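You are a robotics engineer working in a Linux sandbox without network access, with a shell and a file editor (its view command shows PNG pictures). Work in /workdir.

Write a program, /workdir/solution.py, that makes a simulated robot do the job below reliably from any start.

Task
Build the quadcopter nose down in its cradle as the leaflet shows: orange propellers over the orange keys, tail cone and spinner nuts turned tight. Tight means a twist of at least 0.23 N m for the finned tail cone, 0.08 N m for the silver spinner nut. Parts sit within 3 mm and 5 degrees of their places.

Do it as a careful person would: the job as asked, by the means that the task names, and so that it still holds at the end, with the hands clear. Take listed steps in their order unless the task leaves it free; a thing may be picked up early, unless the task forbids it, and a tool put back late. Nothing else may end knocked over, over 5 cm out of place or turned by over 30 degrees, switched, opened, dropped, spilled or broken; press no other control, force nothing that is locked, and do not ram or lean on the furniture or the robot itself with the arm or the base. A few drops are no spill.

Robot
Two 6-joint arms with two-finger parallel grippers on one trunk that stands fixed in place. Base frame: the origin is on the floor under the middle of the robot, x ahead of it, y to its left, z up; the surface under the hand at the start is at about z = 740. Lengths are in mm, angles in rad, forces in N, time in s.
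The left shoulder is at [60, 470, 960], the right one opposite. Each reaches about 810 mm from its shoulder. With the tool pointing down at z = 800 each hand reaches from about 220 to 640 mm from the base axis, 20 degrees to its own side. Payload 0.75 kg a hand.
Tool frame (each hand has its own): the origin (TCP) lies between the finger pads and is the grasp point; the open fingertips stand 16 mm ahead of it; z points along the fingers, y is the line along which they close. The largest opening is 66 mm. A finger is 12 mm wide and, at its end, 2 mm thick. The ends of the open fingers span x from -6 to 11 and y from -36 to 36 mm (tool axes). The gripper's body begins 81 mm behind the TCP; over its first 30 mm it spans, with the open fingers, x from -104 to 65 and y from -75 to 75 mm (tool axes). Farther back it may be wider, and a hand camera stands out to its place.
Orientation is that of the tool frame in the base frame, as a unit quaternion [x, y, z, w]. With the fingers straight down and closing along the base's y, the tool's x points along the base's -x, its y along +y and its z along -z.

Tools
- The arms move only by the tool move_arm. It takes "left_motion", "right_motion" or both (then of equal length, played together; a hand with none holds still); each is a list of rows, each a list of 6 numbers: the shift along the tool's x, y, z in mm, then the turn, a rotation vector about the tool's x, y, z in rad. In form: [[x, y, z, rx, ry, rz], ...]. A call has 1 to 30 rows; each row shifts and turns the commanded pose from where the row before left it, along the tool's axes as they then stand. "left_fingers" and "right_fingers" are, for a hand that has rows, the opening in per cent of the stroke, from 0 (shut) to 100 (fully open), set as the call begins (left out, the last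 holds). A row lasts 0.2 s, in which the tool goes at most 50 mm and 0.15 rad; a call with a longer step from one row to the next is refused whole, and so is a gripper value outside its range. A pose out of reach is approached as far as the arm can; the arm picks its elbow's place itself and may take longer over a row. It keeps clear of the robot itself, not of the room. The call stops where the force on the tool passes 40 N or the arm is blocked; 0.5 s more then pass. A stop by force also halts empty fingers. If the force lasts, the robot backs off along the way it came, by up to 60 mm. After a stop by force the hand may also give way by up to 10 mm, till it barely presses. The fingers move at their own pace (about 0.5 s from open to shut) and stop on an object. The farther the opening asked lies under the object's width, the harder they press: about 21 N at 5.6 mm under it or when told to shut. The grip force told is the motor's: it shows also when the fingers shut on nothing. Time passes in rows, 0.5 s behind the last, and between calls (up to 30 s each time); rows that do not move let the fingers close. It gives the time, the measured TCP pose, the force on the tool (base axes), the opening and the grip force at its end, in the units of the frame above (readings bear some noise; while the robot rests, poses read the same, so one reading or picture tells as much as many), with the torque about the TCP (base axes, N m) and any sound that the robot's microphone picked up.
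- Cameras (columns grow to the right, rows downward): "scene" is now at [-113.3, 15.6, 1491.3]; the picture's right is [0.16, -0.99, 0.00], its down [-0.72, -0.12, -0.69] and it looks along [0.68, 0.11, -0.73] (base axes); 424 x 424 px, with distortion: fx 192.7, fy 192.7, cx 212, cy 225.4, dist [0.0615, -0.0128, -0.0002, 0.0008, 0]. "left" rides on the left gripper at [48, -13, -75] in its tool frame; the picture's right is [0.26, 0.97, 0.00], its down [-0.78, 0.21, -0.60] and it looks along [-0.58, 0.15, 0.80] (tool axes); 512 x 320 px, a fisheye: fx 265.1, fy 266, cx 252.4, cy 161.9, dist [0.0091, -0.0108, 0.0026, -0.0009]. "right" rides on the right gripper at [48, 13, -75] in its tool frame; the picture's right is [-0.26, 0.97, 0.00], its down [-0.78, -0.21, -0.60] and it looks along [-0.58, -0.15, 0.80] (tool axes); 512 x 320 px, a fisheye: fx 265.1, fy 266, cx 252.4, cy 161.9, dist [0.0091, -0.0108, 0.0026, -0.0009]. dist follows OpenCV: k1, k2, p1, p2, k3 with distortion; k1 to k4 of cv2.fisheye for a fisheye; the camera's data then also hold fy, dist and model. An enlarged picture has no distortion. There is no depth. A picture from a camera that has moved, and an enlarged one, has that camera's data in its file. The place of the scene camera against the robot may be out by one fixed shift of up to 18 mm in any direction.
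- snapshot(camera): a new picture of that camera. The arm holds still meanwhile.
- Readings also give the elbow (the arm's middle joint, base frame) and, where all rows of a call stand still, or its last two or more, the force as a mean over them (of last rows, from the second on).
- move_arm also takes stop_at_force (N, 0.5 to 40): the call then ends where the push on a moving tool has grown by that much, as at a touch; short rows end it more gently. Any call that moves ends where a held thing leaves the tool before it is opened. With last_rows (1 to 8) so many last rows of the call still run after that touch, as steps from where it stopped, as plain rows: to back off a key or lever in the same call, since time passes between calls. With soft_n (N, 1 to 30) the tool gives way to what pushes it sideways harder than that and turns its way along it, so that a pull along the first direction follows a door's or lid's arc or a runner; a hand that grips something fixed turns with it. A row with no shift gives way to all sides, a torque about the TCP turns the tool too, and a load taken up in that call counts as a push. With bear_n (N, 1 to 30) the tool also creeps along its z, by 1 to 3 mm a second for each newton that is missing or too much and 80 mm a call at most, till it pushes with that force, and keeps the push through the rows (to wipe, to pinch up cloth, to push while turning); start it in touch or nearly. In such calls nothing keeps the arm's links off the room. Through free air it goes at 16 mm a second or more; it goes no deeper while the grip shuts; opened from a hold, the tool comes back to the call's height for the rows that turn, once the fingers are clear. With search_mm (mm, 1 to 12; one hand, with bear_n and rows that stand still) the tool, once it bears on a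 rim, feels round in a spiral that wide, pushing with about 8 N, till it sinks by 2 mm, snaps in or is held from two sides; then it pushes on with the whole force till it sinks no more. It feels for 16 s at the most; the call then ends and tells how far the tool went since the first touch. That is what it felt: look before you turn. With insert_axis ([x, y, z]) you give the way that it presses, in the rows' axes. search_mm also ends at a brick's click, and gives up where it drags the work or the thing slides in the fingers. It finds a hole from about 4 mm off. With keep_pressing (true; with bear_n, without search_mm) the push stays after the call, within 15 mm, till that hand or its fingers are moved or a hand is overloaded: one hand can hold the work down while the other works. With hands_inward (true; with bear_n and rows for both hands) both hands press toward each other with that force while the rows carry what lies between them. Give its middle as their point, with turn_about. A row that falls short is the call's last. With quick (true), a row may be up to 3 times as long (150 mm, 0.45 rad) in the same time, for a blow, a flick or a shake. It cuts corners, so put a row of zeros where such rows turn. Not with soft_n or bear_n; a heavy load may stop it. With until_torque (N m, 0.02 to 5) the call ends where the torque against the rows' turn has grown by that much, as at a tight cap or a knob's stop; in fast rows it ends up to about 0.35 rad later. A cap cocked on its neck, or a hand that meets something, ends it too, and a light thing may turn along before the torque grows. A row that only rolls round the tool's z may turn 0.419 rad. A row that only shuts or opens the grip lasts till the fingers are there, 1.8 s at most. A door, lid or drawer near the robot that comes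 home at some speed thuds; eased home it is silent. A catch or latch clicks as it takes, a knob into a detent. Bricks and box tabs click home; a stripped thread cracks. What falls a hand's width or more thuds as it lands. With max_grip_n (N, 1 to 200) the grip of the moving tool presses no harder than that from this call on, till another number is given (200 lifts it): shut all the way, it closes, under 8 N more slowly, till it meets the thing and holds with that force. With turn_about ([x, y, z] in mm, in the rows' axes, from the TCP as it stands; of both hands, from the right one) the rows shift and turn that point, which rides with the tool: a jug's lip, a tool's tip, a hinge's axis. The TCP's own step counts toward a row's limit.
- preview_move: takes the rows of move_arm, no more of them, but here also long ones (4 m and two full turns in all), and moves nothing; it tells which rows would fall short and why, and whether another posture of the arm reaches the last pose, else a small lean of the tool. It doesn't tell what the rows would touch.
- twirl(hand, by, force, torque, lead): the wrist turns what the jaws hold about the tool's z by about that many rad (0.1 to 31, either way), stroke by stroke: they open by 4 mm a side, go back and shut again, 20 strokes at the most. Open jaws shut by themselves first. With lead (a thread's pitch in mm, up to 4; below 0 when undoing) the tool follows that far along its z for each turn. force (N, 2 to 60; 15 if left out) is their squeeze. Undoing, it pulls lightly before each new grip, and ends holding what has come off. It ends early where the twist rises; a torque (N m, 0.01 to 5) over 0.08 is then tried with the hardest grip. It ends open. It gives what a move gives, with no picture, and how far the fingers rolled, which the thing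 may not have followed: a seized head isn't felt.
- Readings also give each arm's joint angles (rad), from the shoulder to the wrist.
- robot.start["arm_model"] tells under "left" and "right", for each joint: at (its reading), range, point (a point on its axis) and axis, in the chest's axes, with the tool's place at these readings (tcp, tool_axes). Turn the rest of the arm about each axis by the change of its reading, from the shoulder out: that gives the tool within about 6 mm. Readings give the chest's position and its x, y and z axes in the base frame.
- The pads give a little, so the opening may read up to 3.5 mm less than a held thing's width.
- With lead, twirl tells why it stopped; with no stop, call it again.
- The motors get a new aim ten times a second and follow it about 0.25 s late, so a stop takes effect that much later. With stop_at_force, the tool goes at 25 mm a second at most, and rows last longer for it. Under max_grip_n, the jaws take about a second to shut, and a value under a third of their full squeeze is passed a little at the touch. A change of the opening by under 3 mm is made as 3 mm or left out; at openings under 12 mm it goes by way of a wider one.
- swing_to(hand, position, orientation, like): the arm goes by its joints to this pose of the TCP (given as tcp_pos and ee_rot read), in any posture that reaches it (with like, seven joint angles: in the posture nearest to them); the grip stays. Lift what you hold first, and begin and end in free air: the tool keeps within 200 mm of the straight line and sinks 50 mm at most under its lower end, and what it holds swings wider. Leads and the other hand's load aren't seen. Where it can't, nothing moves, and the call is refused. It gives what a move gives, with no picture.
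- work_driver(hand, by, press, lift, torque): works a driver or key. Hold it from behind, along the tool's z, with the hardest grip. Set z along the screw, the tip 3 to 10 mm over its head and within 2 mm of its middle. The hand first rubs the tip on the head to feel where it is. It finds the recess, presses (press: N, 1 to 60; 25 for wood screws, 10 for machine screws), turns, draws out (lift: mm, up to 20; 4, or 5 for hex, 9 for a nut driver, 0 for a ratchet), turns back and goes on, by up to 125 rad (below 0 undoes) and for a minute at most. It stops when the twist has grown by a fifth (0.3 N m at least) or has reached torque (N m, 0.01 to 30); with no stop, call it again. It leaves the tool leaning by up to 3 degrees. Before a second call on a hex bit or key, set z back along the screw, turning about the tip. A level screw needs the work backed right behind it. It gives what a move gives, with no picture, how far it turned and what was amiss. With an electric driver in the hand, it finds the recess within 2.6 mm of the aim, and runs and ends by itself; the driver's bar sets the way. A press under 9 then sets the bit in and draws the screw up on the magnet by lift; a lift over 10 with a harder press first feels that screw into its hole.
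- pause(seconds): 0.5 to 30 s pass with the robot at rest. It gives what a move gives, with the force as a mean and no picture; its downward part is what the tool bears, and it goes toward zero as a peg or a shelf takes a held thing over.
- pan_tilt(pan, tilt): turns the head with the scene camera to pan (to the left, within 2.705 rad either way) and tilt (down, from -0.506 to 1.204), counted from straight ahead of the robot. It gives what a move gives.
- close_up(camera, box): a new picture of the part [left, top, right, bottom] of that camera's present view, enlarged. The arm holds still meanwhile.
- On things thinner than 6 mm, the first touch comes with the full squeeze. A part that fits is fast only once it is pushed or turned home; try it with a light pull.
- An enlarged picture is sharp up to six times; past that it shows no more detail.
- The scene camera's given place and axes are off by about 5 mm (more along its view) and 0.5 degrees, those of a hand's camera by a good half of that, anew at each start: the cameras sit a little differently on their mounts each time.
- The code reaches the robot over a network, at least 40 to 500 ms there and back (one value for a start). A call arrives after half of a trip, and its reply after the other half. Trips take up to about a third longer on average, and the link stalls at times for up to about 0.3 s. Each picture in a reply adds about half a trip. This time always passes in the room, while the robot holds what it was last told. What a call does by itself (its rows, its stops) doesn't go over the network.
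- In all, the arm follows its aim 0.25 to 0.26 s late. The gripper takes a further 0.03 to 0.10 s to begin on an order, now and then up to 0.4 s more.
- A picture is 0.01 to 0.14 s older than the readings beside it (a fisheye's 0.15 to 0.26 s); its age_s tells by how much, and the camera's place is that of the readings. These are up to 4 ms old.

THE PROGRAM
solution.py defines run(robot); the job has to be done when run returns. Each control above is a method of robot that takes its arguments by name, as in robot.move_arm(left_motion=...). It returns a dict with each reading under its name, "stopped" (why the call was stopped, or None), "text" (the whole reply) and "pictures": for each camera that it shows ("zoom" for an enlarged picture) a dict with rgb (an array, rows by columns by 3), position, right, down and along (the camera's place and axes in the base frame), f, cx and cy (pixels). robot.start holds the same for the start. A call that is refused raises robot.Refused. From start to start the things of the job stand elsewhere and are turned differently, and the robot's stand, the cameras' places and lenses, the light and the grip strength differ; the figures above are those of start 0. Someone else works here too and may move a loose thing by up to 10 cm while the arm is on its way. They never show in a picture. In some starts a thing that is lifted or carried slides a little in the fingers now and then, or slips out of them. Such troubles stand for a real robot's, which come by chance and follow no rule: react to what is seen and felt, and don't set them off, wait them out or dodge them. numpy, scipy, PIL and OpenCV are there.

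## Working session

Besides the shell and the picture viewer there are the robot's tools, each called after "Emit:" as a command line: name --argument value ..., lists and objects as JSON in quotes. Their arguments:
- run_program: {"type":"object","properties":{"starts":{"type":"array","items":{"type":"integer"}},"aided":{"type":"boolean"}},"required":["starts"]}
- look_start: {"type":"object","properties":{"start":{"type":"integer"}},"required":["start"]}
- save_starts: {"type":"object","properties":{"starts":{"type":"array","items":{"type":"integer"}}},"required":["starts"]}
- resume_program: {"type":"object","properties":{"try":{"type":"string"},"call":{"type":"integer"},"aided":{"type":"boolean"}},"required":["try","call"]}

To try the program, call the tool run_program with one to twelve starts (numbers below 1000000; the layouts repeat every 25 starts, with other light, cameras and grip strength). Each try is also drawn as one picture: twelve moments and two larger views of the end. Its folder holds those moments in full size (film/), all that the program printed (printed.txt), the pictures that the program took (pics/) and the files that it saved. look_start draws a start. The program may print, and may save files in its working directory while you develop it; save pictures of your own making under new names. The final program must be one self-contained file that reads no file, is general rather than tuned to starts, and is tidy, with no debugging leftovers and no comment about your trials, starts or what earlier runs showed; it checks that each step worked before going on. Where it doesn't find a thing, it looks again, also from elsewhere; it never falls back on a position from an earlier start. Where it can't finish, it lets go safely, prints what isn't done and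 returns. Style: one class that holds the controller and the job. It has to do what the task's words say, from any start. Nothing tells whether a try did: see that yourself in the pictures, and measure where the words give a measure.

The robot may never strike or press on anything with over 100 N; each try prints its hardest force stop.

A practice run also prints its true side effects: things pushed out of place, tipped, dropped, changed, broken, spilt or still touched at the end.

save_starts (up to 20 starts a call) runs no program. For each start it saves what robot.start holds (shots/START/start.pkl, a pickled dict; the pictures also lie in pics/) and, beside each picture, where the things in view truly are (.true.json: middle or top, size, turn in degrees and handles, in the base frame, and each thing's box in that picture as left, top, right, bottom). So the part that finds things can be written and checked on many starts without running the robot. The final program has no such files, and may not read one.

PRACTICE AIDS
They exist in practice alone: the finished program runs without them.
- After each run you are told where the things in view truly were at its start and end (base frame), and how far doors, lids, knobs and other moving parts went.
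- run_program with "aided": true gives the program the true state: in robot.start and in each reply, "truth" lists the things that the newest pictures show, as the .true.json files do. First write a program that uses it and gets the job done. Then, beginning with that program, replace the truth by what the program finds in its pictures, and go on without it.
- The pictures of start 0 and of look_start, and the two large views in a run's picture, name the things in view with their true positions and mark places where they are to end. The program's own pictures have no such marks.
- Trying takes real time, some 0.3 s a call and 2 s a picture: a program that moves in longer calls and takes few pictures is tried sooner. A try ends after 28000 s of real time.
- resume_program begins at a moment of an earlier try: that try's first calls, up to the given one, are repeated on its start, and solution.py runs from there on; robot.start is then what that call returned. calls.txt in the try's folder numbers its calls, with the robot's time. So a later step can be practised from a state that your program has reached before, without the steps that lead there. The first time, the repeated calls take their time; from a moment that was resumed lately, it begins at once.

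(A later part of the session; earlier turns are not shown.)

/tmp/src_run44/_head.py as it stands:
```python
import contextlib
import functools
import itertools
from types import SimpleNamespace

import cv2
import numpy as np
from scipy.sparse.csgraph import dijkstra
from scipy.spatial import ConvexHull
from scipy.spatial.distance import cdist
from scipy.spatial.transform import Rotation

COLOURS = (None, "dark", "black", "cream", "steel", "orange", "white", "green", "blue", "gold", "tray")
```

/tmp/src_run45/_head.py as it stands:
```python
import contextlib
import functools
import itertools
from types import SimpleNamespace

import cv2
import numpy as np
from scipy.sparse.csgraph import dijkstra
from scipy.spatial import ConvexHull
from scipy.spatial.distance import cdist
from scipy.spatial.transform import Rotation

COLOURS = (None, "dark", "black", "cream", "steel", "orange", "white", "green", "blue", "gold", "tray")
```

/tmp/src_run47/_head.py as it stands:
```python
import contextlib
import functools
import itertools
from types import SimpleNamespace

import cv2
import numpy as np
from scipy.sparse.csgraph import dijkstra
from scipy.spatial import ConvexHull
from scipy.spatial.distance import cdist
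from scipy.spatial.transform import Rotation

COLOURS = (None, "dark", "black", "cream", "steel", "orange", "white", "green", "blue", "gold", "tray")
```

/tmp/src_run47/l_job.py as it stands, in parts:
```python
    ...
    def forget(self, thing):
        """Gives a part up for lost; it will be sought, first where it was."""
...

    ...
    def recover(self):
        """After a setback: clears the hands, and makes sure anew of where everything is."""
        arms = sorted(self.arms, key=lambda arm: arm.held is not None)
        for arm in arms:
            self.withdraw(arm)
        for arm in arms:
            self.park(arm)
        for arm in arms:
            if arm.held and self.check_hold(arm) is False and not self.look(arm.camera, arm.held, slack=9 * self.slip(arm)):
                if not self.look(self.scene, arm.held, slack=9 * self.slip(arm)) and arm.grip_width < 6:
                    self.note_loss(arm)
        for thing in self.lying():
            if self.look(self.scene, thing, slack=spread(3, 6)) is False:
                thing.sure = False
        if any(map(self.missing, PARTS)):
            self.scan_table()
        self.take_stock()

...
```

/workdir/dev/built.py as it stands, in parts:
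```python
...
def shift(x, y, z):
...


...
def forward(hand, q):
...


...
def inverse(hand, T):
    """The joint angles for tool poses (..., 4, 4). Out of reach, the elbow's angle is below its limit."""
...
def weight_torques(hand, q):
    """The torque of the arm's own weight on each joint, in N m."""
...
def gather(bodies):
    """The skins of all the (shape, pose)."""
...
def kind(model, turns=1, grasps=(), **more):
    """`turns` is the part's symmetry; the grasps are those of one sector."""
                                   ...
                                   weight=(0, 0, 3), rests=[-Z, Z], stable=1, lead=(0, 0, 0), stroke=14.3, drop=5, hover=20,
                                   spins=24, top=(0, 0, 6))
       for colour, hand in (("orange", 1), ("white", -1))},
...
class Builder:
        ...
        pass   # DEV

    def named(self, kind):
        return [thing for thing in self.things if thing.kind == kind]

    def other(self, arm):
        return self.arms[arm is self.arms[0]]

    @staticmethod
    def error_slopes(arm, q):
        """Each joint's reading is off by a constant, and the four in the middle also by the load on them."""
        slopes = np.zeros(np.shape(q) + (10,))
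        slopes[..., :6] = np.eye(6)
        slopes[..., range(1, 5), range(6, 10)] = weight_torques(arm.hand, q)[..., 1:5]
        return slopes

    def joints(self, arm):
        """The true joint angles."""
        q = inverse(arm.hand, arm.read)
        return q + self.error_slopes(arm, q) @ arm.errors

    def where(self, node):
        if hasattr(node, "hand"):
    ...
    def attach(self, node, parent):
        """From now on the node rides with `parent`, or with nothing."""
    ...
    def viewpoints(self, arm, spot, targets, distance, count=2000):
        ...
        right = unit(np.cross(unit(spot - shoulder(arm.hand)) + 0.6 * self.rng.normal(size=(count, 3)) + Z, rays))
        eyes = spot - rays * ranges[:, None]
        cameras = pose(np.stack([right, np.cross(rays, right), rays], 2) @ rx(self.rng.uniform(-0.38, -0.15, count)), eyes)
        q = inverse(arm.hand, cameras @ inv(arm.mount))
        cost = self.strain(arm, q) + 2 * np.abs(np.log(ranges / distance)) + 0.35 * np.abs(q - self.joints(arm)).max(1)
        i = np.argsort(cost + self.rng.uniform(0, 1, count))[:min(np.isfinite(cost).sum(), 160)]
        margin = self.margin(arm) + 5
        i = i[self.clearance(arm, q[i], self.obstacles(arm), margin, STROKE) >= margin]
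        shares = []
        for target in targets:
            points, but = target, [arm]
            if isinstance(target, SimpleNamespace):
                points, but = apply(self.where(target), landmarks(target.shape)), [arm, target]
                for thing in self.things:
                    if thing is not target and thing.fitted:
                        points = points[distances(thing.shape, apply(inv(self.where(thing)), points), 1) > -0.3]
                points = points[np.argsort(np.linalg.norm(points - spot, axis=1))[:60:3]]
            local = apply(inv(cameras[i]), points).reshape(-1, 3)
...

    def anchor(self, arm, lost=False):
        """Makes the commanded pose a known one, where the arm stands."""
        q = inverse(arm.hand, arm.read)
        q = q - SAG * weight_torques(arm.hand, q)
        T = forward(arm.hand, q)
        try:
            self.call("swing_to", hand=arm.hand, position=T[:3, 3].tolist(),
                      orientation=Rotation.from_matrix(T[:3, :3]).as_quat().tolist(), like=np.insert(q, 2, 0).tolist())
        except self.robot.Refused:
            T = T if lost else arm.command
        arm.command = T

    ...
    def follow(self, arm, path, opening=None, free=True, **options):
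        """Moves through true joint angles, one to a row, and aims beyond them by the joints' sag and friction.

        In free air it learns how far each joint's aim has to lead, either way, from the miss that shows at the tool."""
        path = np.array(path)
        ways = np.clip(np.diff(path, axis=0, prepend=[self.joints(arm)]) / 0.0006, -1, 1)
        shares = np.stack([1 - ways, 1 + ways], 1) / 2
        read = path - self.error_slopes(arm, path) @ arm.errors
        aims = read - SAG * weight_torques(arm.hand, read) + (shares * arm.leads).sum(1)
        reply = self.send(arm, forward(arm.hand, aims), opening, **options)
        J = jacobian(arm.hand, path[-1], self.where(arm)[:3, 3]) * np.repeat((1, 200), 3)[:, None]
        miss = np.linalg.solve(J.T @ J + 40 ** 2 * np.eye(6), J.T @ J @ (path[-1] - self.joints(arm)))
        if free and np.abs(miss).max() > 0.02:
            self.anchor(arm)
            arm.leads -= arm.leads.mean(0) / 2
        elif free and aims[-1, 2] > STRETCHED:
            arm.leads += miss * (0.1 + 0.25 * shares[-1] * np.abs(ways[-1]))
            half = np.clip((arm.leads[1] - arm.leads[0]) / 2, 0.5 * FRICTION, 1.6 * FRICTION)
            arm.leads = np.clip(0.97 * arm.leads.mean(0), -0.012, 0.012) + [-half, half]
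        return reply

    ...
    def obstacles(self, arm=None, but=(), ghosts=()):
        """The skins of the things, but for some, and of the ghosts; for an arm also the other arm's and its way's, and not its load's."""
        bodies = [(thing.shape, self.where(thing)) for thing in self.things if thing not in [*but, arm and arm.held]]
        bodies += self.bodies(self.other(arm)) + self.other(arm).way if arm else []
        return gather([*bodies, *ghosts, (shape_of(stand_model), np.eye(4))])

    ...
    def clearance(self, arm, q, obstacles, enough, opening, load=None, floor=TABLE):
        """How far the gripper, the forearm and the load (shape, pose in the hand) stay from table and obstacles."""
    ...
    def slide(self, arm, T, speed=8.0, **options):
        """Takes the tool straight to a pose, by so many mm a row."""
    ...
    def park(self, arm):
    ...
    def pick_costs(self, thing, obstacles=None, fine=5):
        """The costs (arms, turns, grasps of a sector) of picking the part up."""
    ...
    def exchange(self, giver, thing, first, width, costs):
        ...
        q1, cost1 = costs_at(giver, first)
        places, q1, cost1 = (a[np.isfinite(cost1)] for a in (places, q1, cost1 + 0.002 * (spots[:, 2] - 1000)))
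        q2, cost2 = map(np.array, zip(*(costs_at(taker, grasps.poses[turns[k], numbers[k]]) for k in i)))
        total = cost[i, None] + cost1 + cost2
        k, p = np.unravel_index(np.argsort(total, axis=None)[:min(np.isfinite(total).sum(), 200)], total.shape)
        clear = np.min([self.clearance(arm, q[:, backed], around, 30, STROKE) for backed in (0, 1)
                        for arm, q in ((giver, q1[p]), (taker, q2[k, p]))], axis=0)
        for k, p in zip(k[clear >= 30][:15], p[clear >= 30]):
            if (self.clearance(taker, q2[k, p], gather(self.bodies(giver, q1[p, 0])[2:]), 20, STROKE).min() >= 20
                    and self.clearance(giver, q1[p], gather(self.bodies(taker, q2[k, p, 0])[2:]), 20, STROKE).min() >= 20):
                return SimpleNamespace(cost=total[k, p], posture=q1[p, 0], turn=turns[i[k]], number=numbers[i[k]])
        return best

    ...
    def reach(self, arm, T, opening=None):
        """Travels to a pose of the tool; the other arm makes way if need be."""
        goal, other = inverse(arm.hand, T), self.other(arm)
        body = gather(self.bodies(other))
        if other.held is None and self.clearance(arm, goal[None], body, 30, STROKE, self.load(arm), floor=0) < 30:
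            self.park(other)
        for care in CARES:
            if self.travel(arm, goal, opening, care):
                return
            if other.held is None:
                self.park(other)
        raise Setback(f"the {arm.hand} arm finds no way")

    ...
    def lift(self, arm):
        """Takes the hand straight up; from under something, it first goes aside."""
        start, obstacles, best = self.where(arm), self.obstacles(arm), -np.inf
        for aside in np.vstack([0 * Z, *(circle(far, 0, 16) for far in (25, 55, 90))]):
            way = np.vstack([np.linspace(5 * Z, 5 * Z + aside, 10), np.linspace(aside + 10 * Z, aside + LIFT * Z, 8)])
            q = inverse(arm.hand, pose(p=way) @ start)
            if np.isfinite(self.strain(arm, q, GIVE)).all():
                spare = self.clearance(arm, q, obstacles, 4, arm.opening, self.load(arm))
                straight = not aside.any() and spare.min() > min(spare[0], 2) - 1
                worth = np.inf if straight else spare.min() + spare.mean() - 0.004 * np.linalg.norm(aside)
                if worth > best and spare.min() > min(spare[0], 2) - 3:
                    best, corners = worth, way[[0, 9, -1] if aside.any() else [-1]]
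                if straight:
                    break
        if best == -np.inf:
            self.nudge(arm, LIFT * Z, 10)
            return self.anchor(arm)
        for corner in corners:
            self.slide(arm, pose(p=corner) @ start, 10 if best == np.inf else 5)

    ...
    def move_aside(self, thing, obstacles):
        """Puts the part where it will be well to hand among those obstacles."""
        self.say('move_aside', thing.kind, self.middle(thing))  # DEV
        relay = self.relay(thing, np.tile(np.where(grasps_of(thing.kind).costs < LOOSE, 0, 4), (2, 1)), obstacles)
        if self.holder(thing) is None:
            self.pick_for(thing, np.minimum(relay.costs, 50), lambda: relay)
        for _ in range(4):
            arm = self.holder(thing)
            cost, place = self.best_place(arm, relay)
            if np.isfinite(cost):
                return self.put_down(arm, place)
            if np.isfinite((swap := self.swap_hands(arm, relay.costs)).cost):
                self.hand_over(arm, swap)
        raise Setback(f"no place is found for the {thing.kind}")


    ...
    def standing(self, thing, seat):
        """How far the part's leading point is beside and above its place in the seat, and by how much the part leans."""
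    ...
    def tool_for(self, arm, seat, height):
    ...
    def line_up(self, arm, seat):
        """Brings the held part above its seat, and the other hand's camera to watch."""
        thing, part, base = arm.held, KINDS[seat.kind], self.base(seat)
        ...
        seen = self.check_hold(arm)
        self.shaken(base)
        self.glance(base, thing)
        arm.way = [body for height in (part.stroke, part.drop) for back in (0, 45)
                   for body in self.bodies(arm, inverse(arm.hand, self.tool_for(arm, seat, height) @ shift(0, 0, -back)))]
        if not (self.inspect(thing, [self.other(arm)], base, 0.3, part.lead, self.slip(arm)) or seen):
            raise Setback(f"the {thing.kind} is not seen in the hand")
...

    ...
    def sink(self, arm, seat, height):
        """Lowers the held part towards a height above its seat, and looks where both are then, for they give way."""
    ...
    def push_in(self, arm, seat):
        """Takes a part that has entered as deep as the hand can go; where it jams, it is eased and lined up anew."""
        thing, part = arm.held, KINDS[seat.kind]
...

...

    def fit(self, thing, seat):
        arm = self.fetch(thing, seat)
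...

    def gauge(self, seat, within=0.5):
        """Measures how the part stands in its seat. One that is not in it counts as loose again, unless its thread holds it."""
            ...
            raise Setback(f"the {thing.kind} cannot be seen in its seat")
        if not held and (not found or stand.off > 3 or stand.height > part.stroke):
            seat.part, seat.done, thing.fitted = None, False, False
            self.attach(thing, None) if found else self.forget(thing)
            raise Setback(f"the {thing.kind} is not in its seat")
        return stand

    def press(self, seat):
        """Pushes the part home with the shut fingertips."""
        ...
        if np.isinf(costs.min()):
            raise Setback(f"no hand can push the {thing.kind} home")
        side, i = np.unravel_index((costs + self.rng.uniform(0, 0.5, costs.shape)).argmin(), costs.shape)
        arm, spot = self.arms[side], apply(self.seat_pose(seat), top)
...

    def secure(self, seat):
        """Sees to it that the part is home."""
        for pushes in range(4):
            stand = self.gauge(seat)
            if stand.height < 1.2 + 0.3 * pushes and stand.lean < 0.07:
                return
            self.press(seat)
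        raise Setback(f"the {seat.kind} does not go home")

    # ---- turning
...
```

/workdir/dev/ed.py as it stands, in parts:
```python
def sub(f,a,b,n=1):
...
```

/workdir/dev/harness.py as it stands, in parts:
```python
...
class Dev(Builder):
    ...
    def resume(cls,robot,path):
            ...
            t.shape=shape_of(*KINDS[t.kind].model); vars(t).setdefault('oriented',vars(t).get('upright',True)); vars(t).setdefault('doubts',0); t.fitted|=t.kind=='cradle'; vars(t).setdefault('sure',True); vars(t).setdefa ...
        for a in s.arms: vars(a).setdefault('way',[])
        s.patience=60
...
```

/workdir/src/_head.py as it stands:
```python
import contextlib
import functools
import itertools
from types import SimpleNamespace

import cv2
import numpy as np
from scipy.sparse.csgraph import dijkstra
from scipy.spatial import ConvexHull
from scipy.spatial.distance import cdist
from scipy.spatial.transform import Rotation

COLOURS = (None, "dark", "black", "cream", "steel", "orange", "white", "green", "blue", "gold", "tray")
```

```bash
cd /workdir/dev; export OPENBLAS_NUM_THREADS=1; python3 - <<'E'
from ed import sub
sub('g_',"""    def anchor(self, arm, lost=False):""","""    def aims(self, arm, q):
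        \"\"\"The joint angles that the robot has to be told for these true ones, but for friction.\"\"\"
        read = q - self.error_slopes(arm, q) @ arm.errors
        return read - SAG * weight_torques(arm.hand, read)

    def anchor(self, arm, lost=False):""")
sub('g_',"""        q = inverse(arm.hand, arm.read)
        q = q - SAG * weight_torques(arm.hand, q)
        T = forward(arm.hand, q)
""","""        q = self.aims(arm, self.joints(arm))
        T = forward(arm.hand, q)
""")
sub('g_',"""        read = path - self.error_slopes(arm, path) @ arm.errors
        aims = read - SAG * weight_torques(arm.hand, read) + (shares * arm.leads).sum(1)
""","""        aims = self.aims(arm, path) + (shares * arm.leads).sum(1)
""")
sub('g_',"""        bodies += self.bodies(self.other(arm)) + self.other(arm).way if arm else []
""","""        for q in (None, *self.other(arm).way) if arm else ():
            bodies += self.bodies(self.other(arm), q)
""")
sub('g_',"""    @staticmethod
    def load(arm):""","""    def apart(self, arm, q, postures, first=0):
        \"\"\"Whether the robot, which goes by the angles that it is told, takes the arm to be clear of the other one's
        bodies, from the `first` on, in all those postures.\"\"\"
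        other = self.other(arm)
        bodies = [body for each in postures for body in self.bodies(other, self.aims(other, each))[first:]]
        return self.clearance(arm, self.aims(arm, q), gather(bodies), 22, STROKE, floor=0) >= 22

    @staticmethod
    def load(arm):""")
sub('j_',"""        arm.way = [body for height in (part.stroke, part.drop) for back in (0, 45)
                   for body in self.bodies(arm, inverse(arm.hand, self.tool_for(arm, seat, height) @ shift(0, 0, -back)))]
""","""        arm.way = [inverse(arm.hand, self.tool_for(arm, seat, height) @ shift(0, 0, -back))
                   for height in (part.stroke, part.drop - 8) for back in (0, 45)]
""")
sub('f_see',"""        shares = []
        for target in targets:""","""        i = i[self.apart(arm, q[i], [self.joints(self.other(arm)), *self.other(arm).way])]
        shares = []
        for target in targets:""")
sub('h_',"""            if (self.clearance(taker, q2[k, p], gather(self.bodies(giver, q1[p, 0])[2:]), 20, STROKE).min() >= 20
                    and self.clearance(giver, q1[p], gather(self.bodies(taker, q2[k, p, 0])[2:]), 20, STROKE).min() >= 20):
""","""            if all(self.clearance(arm, q, gather(self.bodies(self.other(arm), others[0])[2:]), 20, STROKE).min() >= 20
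                   and self.apart(arm, q, others[:1], 2).all()
                   for arm, q, others in ((taker, q2[k, p], q1[p]), (giver, q1[p], q2[k, p]))):
""")
sub('i_',"body, 30, STROKE, self.load(arm), floor=0) < 30:","body, 55, STROKE, self.load(arm), floor=0) < 55:")
sub('i_',"""                if worth > best and spare.min() > min(spare[0], 2) - 3:
""","""                if worth > best and (straight or spare[1:].min() > 0):
""")
sub('j_',"""        for _ in range(4):
            if self.standing(thing, seat).height > goal + 0.7:
                self.sink(arm, seat, goal - 1)
            height = self.standing(thing, seat).height
            if height < max(goal + 3, part.drop + 1):
                return
""","""        for tried in range(4):
            if self.standing(thing, seat).height > goal + 0.7:
                self.sink(arm, seat, goal - 1)
            height = self.standing(thing, seat).height
            if height < max(goal + 3, part.drop + 1 + tried * (part.stroke - part.drop) / 5):
                return
""")
sub('j_','''"""Takes a part that has entered as deep as the hand can go; where it jams, it is eased and lined up anew."""''',
'''"""Takes a part that has entered as deep as the hand can go. Where it sticks, it is eased and lined up anew;
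        once it is well in, it may also be left to slide."""''')
sub('j_',"""        if not held and (not found or stand.off > 3 or stand.height > part.stroke):
            seat.part, seat.done, thing.fitted = None, False, False
            self.attach(thing, None) if found else self.forget(thing)
            raise Setback(f"the {thing.kind} is not in its seat")
        return stand
""","""        if not held and (not found or stand.off > 3 or stand.height > part.stroke):
            self.unseat(seat, found)
            raise Setback(f"the {thing.kind} is not in its seat")
        return stand
""")
sub('j_',"""    def fit(self, thing, seat):""","""    def unseat(self, seat, seen=True):
        \"\"\"The seat's part counts as a loose one again.\"\"\"
        thing, seat.part, seat.done = seat.part, None, False
        thing.fitted = False
        if seen:
            self.attach(thing, None)
        else:
            self.forget(thing)

    def fit(self, thing, seat):""")
sub('j_',"""        \"\"\"Sees to it that the part is home.\"\"\"
        for pushes in range(4):
            stand = self.gauge(seat)
            if stand.height < 1.2 + 0.3 * pushes and stand.lean < 0.07:
                return
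            self.press(seat)
        raise Setback(f"the {seat.kind} does not go home")
""","""        \"\"\"Sees to it that the part is home. One that stays well out of its seat is to be taken out and fitted anew.\"\"\"
        for tried in range(5):
            stand = self.gauge(seat)
            if stand.height < min(1.2 + 0.3 * tried, 2.4) and stand.lean < 0.07:
                return
            if tried < 4 and (tried or stand.height > 2):
                self.press(seat)
        if stand.height > 4 and np.isfinite(self.pick_costs(seat.part).min()):
            self.unseat(seat)
        raise Setback(f"the {seat.kind} does not go home")
""")
sub('j_',"""        \"\"\"Pushes the part home with the shut fingertips.\"\"\"""","""        \"\"\"Pushes the part home with the shut fingertips, if a hand gets at it.\"\"\"""")
sub('j_',"""            raise Setback(f"no hand can push the {thing.kind} home")
""","""            return
""")
sub('c_z',"spins=24, top=(0, 0, 6))","spins=24, top=(10, 0, 5))")
sub('l_',"""        for arm in arms:
            self.park(arm)
        for arm in arms:
            if arm.held and self.check_hold""","""        for arm in arms:
            if arm.held is None:
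                self.park(arm)
            elif self.check_hold""")
sub('harness.py',"vars(a).setdefault('way',[])","a.way=[]")
E
grep -n "def recover" -A18 ../src/l_job.py; cat > t44.py <<'E'
from harness import *
for path in sys.argv[1:]:
  b=Dev.resume(None,path); b.setbacks=0
  class Got(Exception): pass
  def stop(arm,o): raise Got(arm.hand)
  b.set_fingers=stop; out=[]
  for seat in b.seats:
    if seat.done and seat.kind!='nut':
        later=[s.part for s in b.seats if s.part and STEPS[s.kind]>STEPS[seat.kind]]; keep=b.things; b.things=[t for t in keep if t not in later]
        try: b.press(seat); out.append(f'{seat.kind[:4]}:-')
        except Got as e: out.append(f'{seat.kind[:4]}:{str(e)[0]}')
        b.things=keep
  print(*out)
E
python3 t44.py ../runs/047_start{13,22,10}/ck_s12.pkl;  python3 t37.py ../runs/047_start{13,21,11,3,22}/ck_s12.pkl | grep worth
```

```text
114:    def recover(self):
115-        """After a setback: clears the hands, and makes sure anew of where everything is."""
116-        arms = sorted(self.arms, key=lambda arm: arm.held is not None)
117-        for arm in arms:
118-            self.withdraw(arm)
119-        for arm in arms:
120-            if arm.held is None:
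121-                self.park(arm)
122-            elif self.check_hold(arm) is False and not self.look(arm.camera, arm.held, slack=9 * self.slip(arm)):
123-                if not self.look(self.scene, arm.held, slack=9 * self.slip(arm)) and arm.grip_width < 6:
124-                    self.note_loss(arm)
125-        for thing in self.lying():
126-            if self.look(self.scene, thing, slack=spread(3, 6)) is False:
127-                thing.sure = False
128-        if any(map(self.missing, PARTS)):
129-            self.scan_table()
130-        self.take_stock()
131-
132-    def look_over(self):
fuse:l wing:l oran:l wing:l whit:l wing:r oran:l wing:l whit:- pack:l cont:l cone:l
fuse:l wing:l oran:l wing:l whit:l wing:l oran:r wing:l whit:l pack:l cont:l cone:l
fuse:l wing:l oran:l wing:l whit:l wing:l oran:l wing:l whit:l pack:l cont:l cone:l
[649.4   45.82 949.03] left (-60, 9, 4) arc 23 turn 26 worth 0.10 1.1s
[647.14  49.44 949.38] left (-60, 6, 4) arc 23 turn 26 worth 0.11 0.6s
[597.68  98.32 946.57] left (-30, 0, 0) arc 40 turn 40 worth 0.36 0.2s
[593.72   6.4  947.87] left (-57, 6, 4) arc 33 turn 37 worth 0.25 0.8s
[592.11  91.41 946.54] left (42, 0, 0) arc 40 turn 40 worth 0.41 0.2s
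```

```bash
cd /workdir; ls; wc -l src/*.py; cat dev/core.py; cat dev/harness.py
```

```text
dev
fits
pics
runs
shots
solution.py
src
start0
v
    13 src/_head.py
   170 src/a_geometry.py
   190 src/b_shapes.py
   181 src/c_parts.py
   142 src/c_zkinds.py
   335 src/d_vision.py
   146 src/e_estimate.py
   174 src/f_see.py
   258 src/f_zfind.py
   215 src/g_move.py
   123 src/h_plan.py
   214 src/i_handle.py
   193 src/j_build.py
   190 src/k_screw.py
   190 src/l_job.py
  2734 total
import glob as _g, os as _o
def _build():
    return ''.join(open(f).read()+('' if f.split('/')[-1][0] in 'efghijkl' else '\n\n') for f in ['/workdir/src/_head.py']+sorted(_g.glob('/workdir/src/[a-z]_*.py')))
_s=_build()
if not _o.path.exists('/workdir/dev/built.py') or open('/workdir/dev/built.py').read()!=_s:
    open(f'/workdir/dev/built.{_o.getpid()}','w').write(_s); _o.replace(f'/workdir/dev/built.{_o.getpid()}','/workdir/dev/built.py')
exec(compile(_s,'/workdir/dev/built.py','exec'),globals())
from core import *
import pickle,os,time,sys,traceback,copy
np.set_printoptions(precision=2,suppress=True,linewidth=200)
class _L:
    def write(s,t):
        with open('log.txt','a') as f: f.write(t)
    def flush(s): pass
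LOG=_L() if '/runs/' in os.getcwd() else sys.stdout
def truth_kind(n):
    for k in ('fuselage','wing holder','parts holder','wing','pack','controller','cone','orange propeller','white propeller','nut'):
        if k in n: return k
def truth_pose(t,kind):
    sh=shape_of(*KINDS[kind].model); R=rz(np.radians(t['yaw']))
    if kind=='fuselage' and t['tilt']>170: R=R@rx(np.pi)
    if kind=='wing': R=R@(ry(np.radians(t['tilt'])) if t['tilt']<30 else rx(np.radians(t['tilt'])))
    return pose(R,np.array(t['centre'])-R@sh.middle)
def draw(pic,fit,expected=None,shape=None,label=''):
    im=(255*(pic.rgb[...,::-1]/255.)**0.7).astype(np.uint8)
    if fit is not None:
        for (u,v),k in zip(project(pic,apply(fit.pose,fit.edges.points))+.5,fit.fits): im[max(int(v),0):int(v)+2,max(int(u),0):int(u)+2]=(0,255,0) if k>0.35 else (0,0,255)
    cv2.putText(im,label,(3,28),0,0.55,(0,255,255),1); return im
class Dev(Builder):
    verbose=1; setbacks=0; duds=[]
    def __init__(s,robot):
        s.log=[]; s.moves=[]; s.n=0; s.calls=0; s.tag=''; s.now=0; os.makedirs('fits',exist_ok=True); super().__init__(robot)
    def say(s,*a): print(f'[{s.now:.0f}s cpu{time.process_time():.0f} c{s.calls}]',*a,flush=True,file=LOG)
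    def call(s,name,**k):
        r=super().call(name,**k); s.calls+=1; s.now=r['time']; s.last=r
        if s.now>getattr(s,'limit',3600): raise KeyError('time')
        odd=[l for l in r['text'].split('\n') if l and not l.startswith(('time:','left_','right_','chest','head pan','left joints allow','right joints allow'))]
        if odd and getattr(s,'texts',1): s.say('   TEXT',' | '.join(odd)[:300])
        return r
    def follow(s,arm,path,*a,**k):
        q0=inverse(arm.hand,arm.read); path=np.array(path); prev=path[-2] if len(path)>1 else s.joints(arm)
        want=path[-1]-s.error_slopes(arm,path[-1])@arm.errors
        r=super().follow(arm,path,*a,**k)
        s.moves.append(dict(hand=arm.hand,q0=q0,want=want,last=path[-1]-prev,cmd=inverse(arm.hand,arm.command),q=inverse(arm.hand,arm.read),held=arm.held and arm.held.kind,tag=s.tag,rows=len(path)))
        return r
    def route(s,arm,goal,opening,care):
        r=super().route(arm,goal,opening,care)
        if r is None:
            s.last_goal=(arm.hand,goal,opening); ob=s.obstacles(arm)
            s.say('  NO ROUTE',arm.hand,goal,'strain',s.strain(arm,goal,GIVE),'room',s.clearance(arm,np.array([s.joints(arm),goal]),ob,25,opening,s.load(arm)))
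        return r
    def close_up(s,camera,*a):
        p=super().close_up(camera,*a); s.calls+=1
        if getattr(s,'keep',0): s.log.append(dict(tag=s.tag,cam=camera.name,pic=dict(rgb=p.rgb,f=p.f,cx=p.centre[0]+.5,cy=p.centre[1]+.5,position=p.told[:3,3],right=p.told[:3,0],down=p.told[:3,1],along=p.told[:3,2]),
                C=s.where(camera),things=[(t.kind,s.where(t)) for t in s.things],arms={a.hand:(s.joints(a),a.opening,s.where(a)) for a in s.arms}))
        return p
    def rated(s,pic,kind,fit,rate,rest): s.__dict__.setdefault('out',[]).append((kind,rate,fit))
    def scanned(s,p):
        im=(255*(p.rgb[...,::-1].clip(0,255)/255.)**.7).astype(np.uint8); out=s.__dict__.pop('out',[]); s.n+=1
        for kind,rate,fit in out:
            for (u,v),k in zip(project(p,apply(fit.pose,fit.edges.points))+.5,fit.fits): im[int(v):int(v)+p.zoom,int(u):int(u)+p.zoom]=((0,255,0) if k>0.35 else (0,0,255)) if hasattr(fit,'taken') else (255,0,255)
        cv2.imwrite(f'fits/{s.n}.jpg',im); s.say('  scan',s.n,' '.join(('' if hasattr(f,'taken') else '~')+f'{k[:4]} {r:.2f}' for k,r,f in out))
    def compare(s):
        """estimates against the truth seen so far (aided runs)"""
        tr=[(truth_kind(t['name']),np.array(t['centre'])) for t in s.robot.truth.values()]; D=[]
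        for t in s.things:
            c=[c-s.middle(t) for k,c in tr if k==t.kind]
            if c: D.append((t.kind,min(c,key=np.linalg.norm)))
        if D:
            off=np.median([d for k,d in D],0); s.say('TRUTH offset',off,'worst',' '.join(f'{k[:4]}{(d-off).round(1)}' for k,d in sorted(D,key=lambda x:-np.linalg.norm(x[1]-off))[:4]))
    def seen(s,pic,camera,thing,expected,fit):
        s.n+=1; d=gap(expected,fit.pose); mv=apply(fit.pose,thing.shape.middle)-apply(expected,thing.shape.middle)
        lab=f'{s.n} {camera.name} {thing.kind} q{fit.quality:.2f} n{fit.count} d{np.hypot(*mv[:2]):.1f}/{mv[2]:.1f} r{np.degrees(np.linalg.norm(d[3:])):.1f}'
        cv2.imwrite(f'fits/{s.n}.jpg',draw(pic,fit,label=lab))
        if s.verbose: s.say('  fit',lab)
    def from_truth(s,truth,kinds=None):
        for t in truth:
            k=truth_kind(t['name'])
            if k in KINDS and (kinds is None or k in kinds): s.add_thing(k,truth_pose(t,k),spread(1.5,3))
    def spied(s,kind,spot):
        L=[t for t in getattr(s.robot,'latest',()) if kind in t['name'] and np.linalg.norm(np.array(t['centre'])-spot)<30]
        return [(t['centre'],t['yaw']) for t in L]
    def troubled(s,error):
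        s.say('SETBACK',repr(error),' < '.join(f'{f.name}:{f.lineno}' for f in traceback.extract_tb(error.__traceback__)[:0:-1])); s.ntr=getattr(s,'ntr',0)+1; s.checkpoint(f't{s.ntr}')
        if s.ntr>getattr(s,'most',25) or s.setbacks>=getattr(s,'in_row',9): raise KeyError('stop')
    def install(s,seat):
        super().install(seat); s.checkpoint(f's{sum(x.done for x in s.seats)}')
    def dump(s): pickle.dump(s.log,open('log.pkl','wb')); pickle.dump(s.moves,open('moves.pkl','wb'))
    def checkpoint(s,name):
        d={k:v for k,v in vars(s).items() if k not in('robot','log','moves','last')}; shapes=[(t,t.shape) for t in s.things]
        for t in s.things: t.shape=None
        pickle.dump(d,open(f'ck_{name}.pkl','wb'))
        for t,sh in shapes: t.shape=sh
        s.say('CHECKPOINT',name,__import__('resource').getrusage(0).ru_maxrss//1024,'MB')
    @classmethod
    def resume(cls,robot,path):
        s=cls.__new__(cls); vars(s).update(pickle.load(open(path,'rb'))); s.robot=robot; s.log=[]; s.moves=[]; os.makedirs('fits',exist_ok=True)
        for t in s.things:
            t.shape=shape_of(*KINDS[t.kind].model); vars(t).setdefault('oriented',vars(t).get('upright',True)); vars(t).setdefault('doubts',0); t.fitted|=t.kind=='cradle'; vars(t).setdefault('sure',True); vars(t).setdefault('moves',0)
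        for a in s.arms: a.way=[]
        s.patience=60
        if not hasattr(s,'table'): s.table=s.add_node(np.eye(4),spread(0,0))
        for k,v in dict(seats=[],hint=None,duds=[],cradle=s.named('cradle')[0] if s.named('cradle') else None).items(): vars(s).setdefault(k,v)
        return s
class Spy:
    def __init__(s,robot): s._r=robot; s.truth={}; s.latest=s._l=(); s.start=robot.start; s.Refused=robot.Refused
    def __getattr__(s,name):
        def call(**k):
            r=getattr(s._r,name)(**k)
            s.latest=r.get('truth') or getattr(s,'_l',()); s._l=s.latest
            for t in r.get('truth') or (): s.truth[t['name'],tuple(np.round(np.array(t['centre'])/4))]=t
            return r
        return call
def guarded(f):
    def run(robot):
        box=[]; robot=Spy(robot)
        try: f(robot,box)
        except Exception:
            print(traceback.format_exc()[-400:]); print(traceback.format_exc(),file=LOG)
            if box: box[0].checkpoint('fail')
        finally:
            if box: box[0].dump()
    return run
def start0(robot,box):
    b=Dev.resume(robot,'/workdir/runs/010_start0/ck_cal.pkl'); box.append(b)
    for a in b.arms: a.leads=np.array([-FRICTION,FRICTION])
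    for t in b.things:
        if t.kind!='cradle': t.pose=shift(11.5,3.5,.4)@t.pose
    b.add_thing('leaflet',pose(rz(.1),(668,160,740)),spread(1,1))
    return b
```

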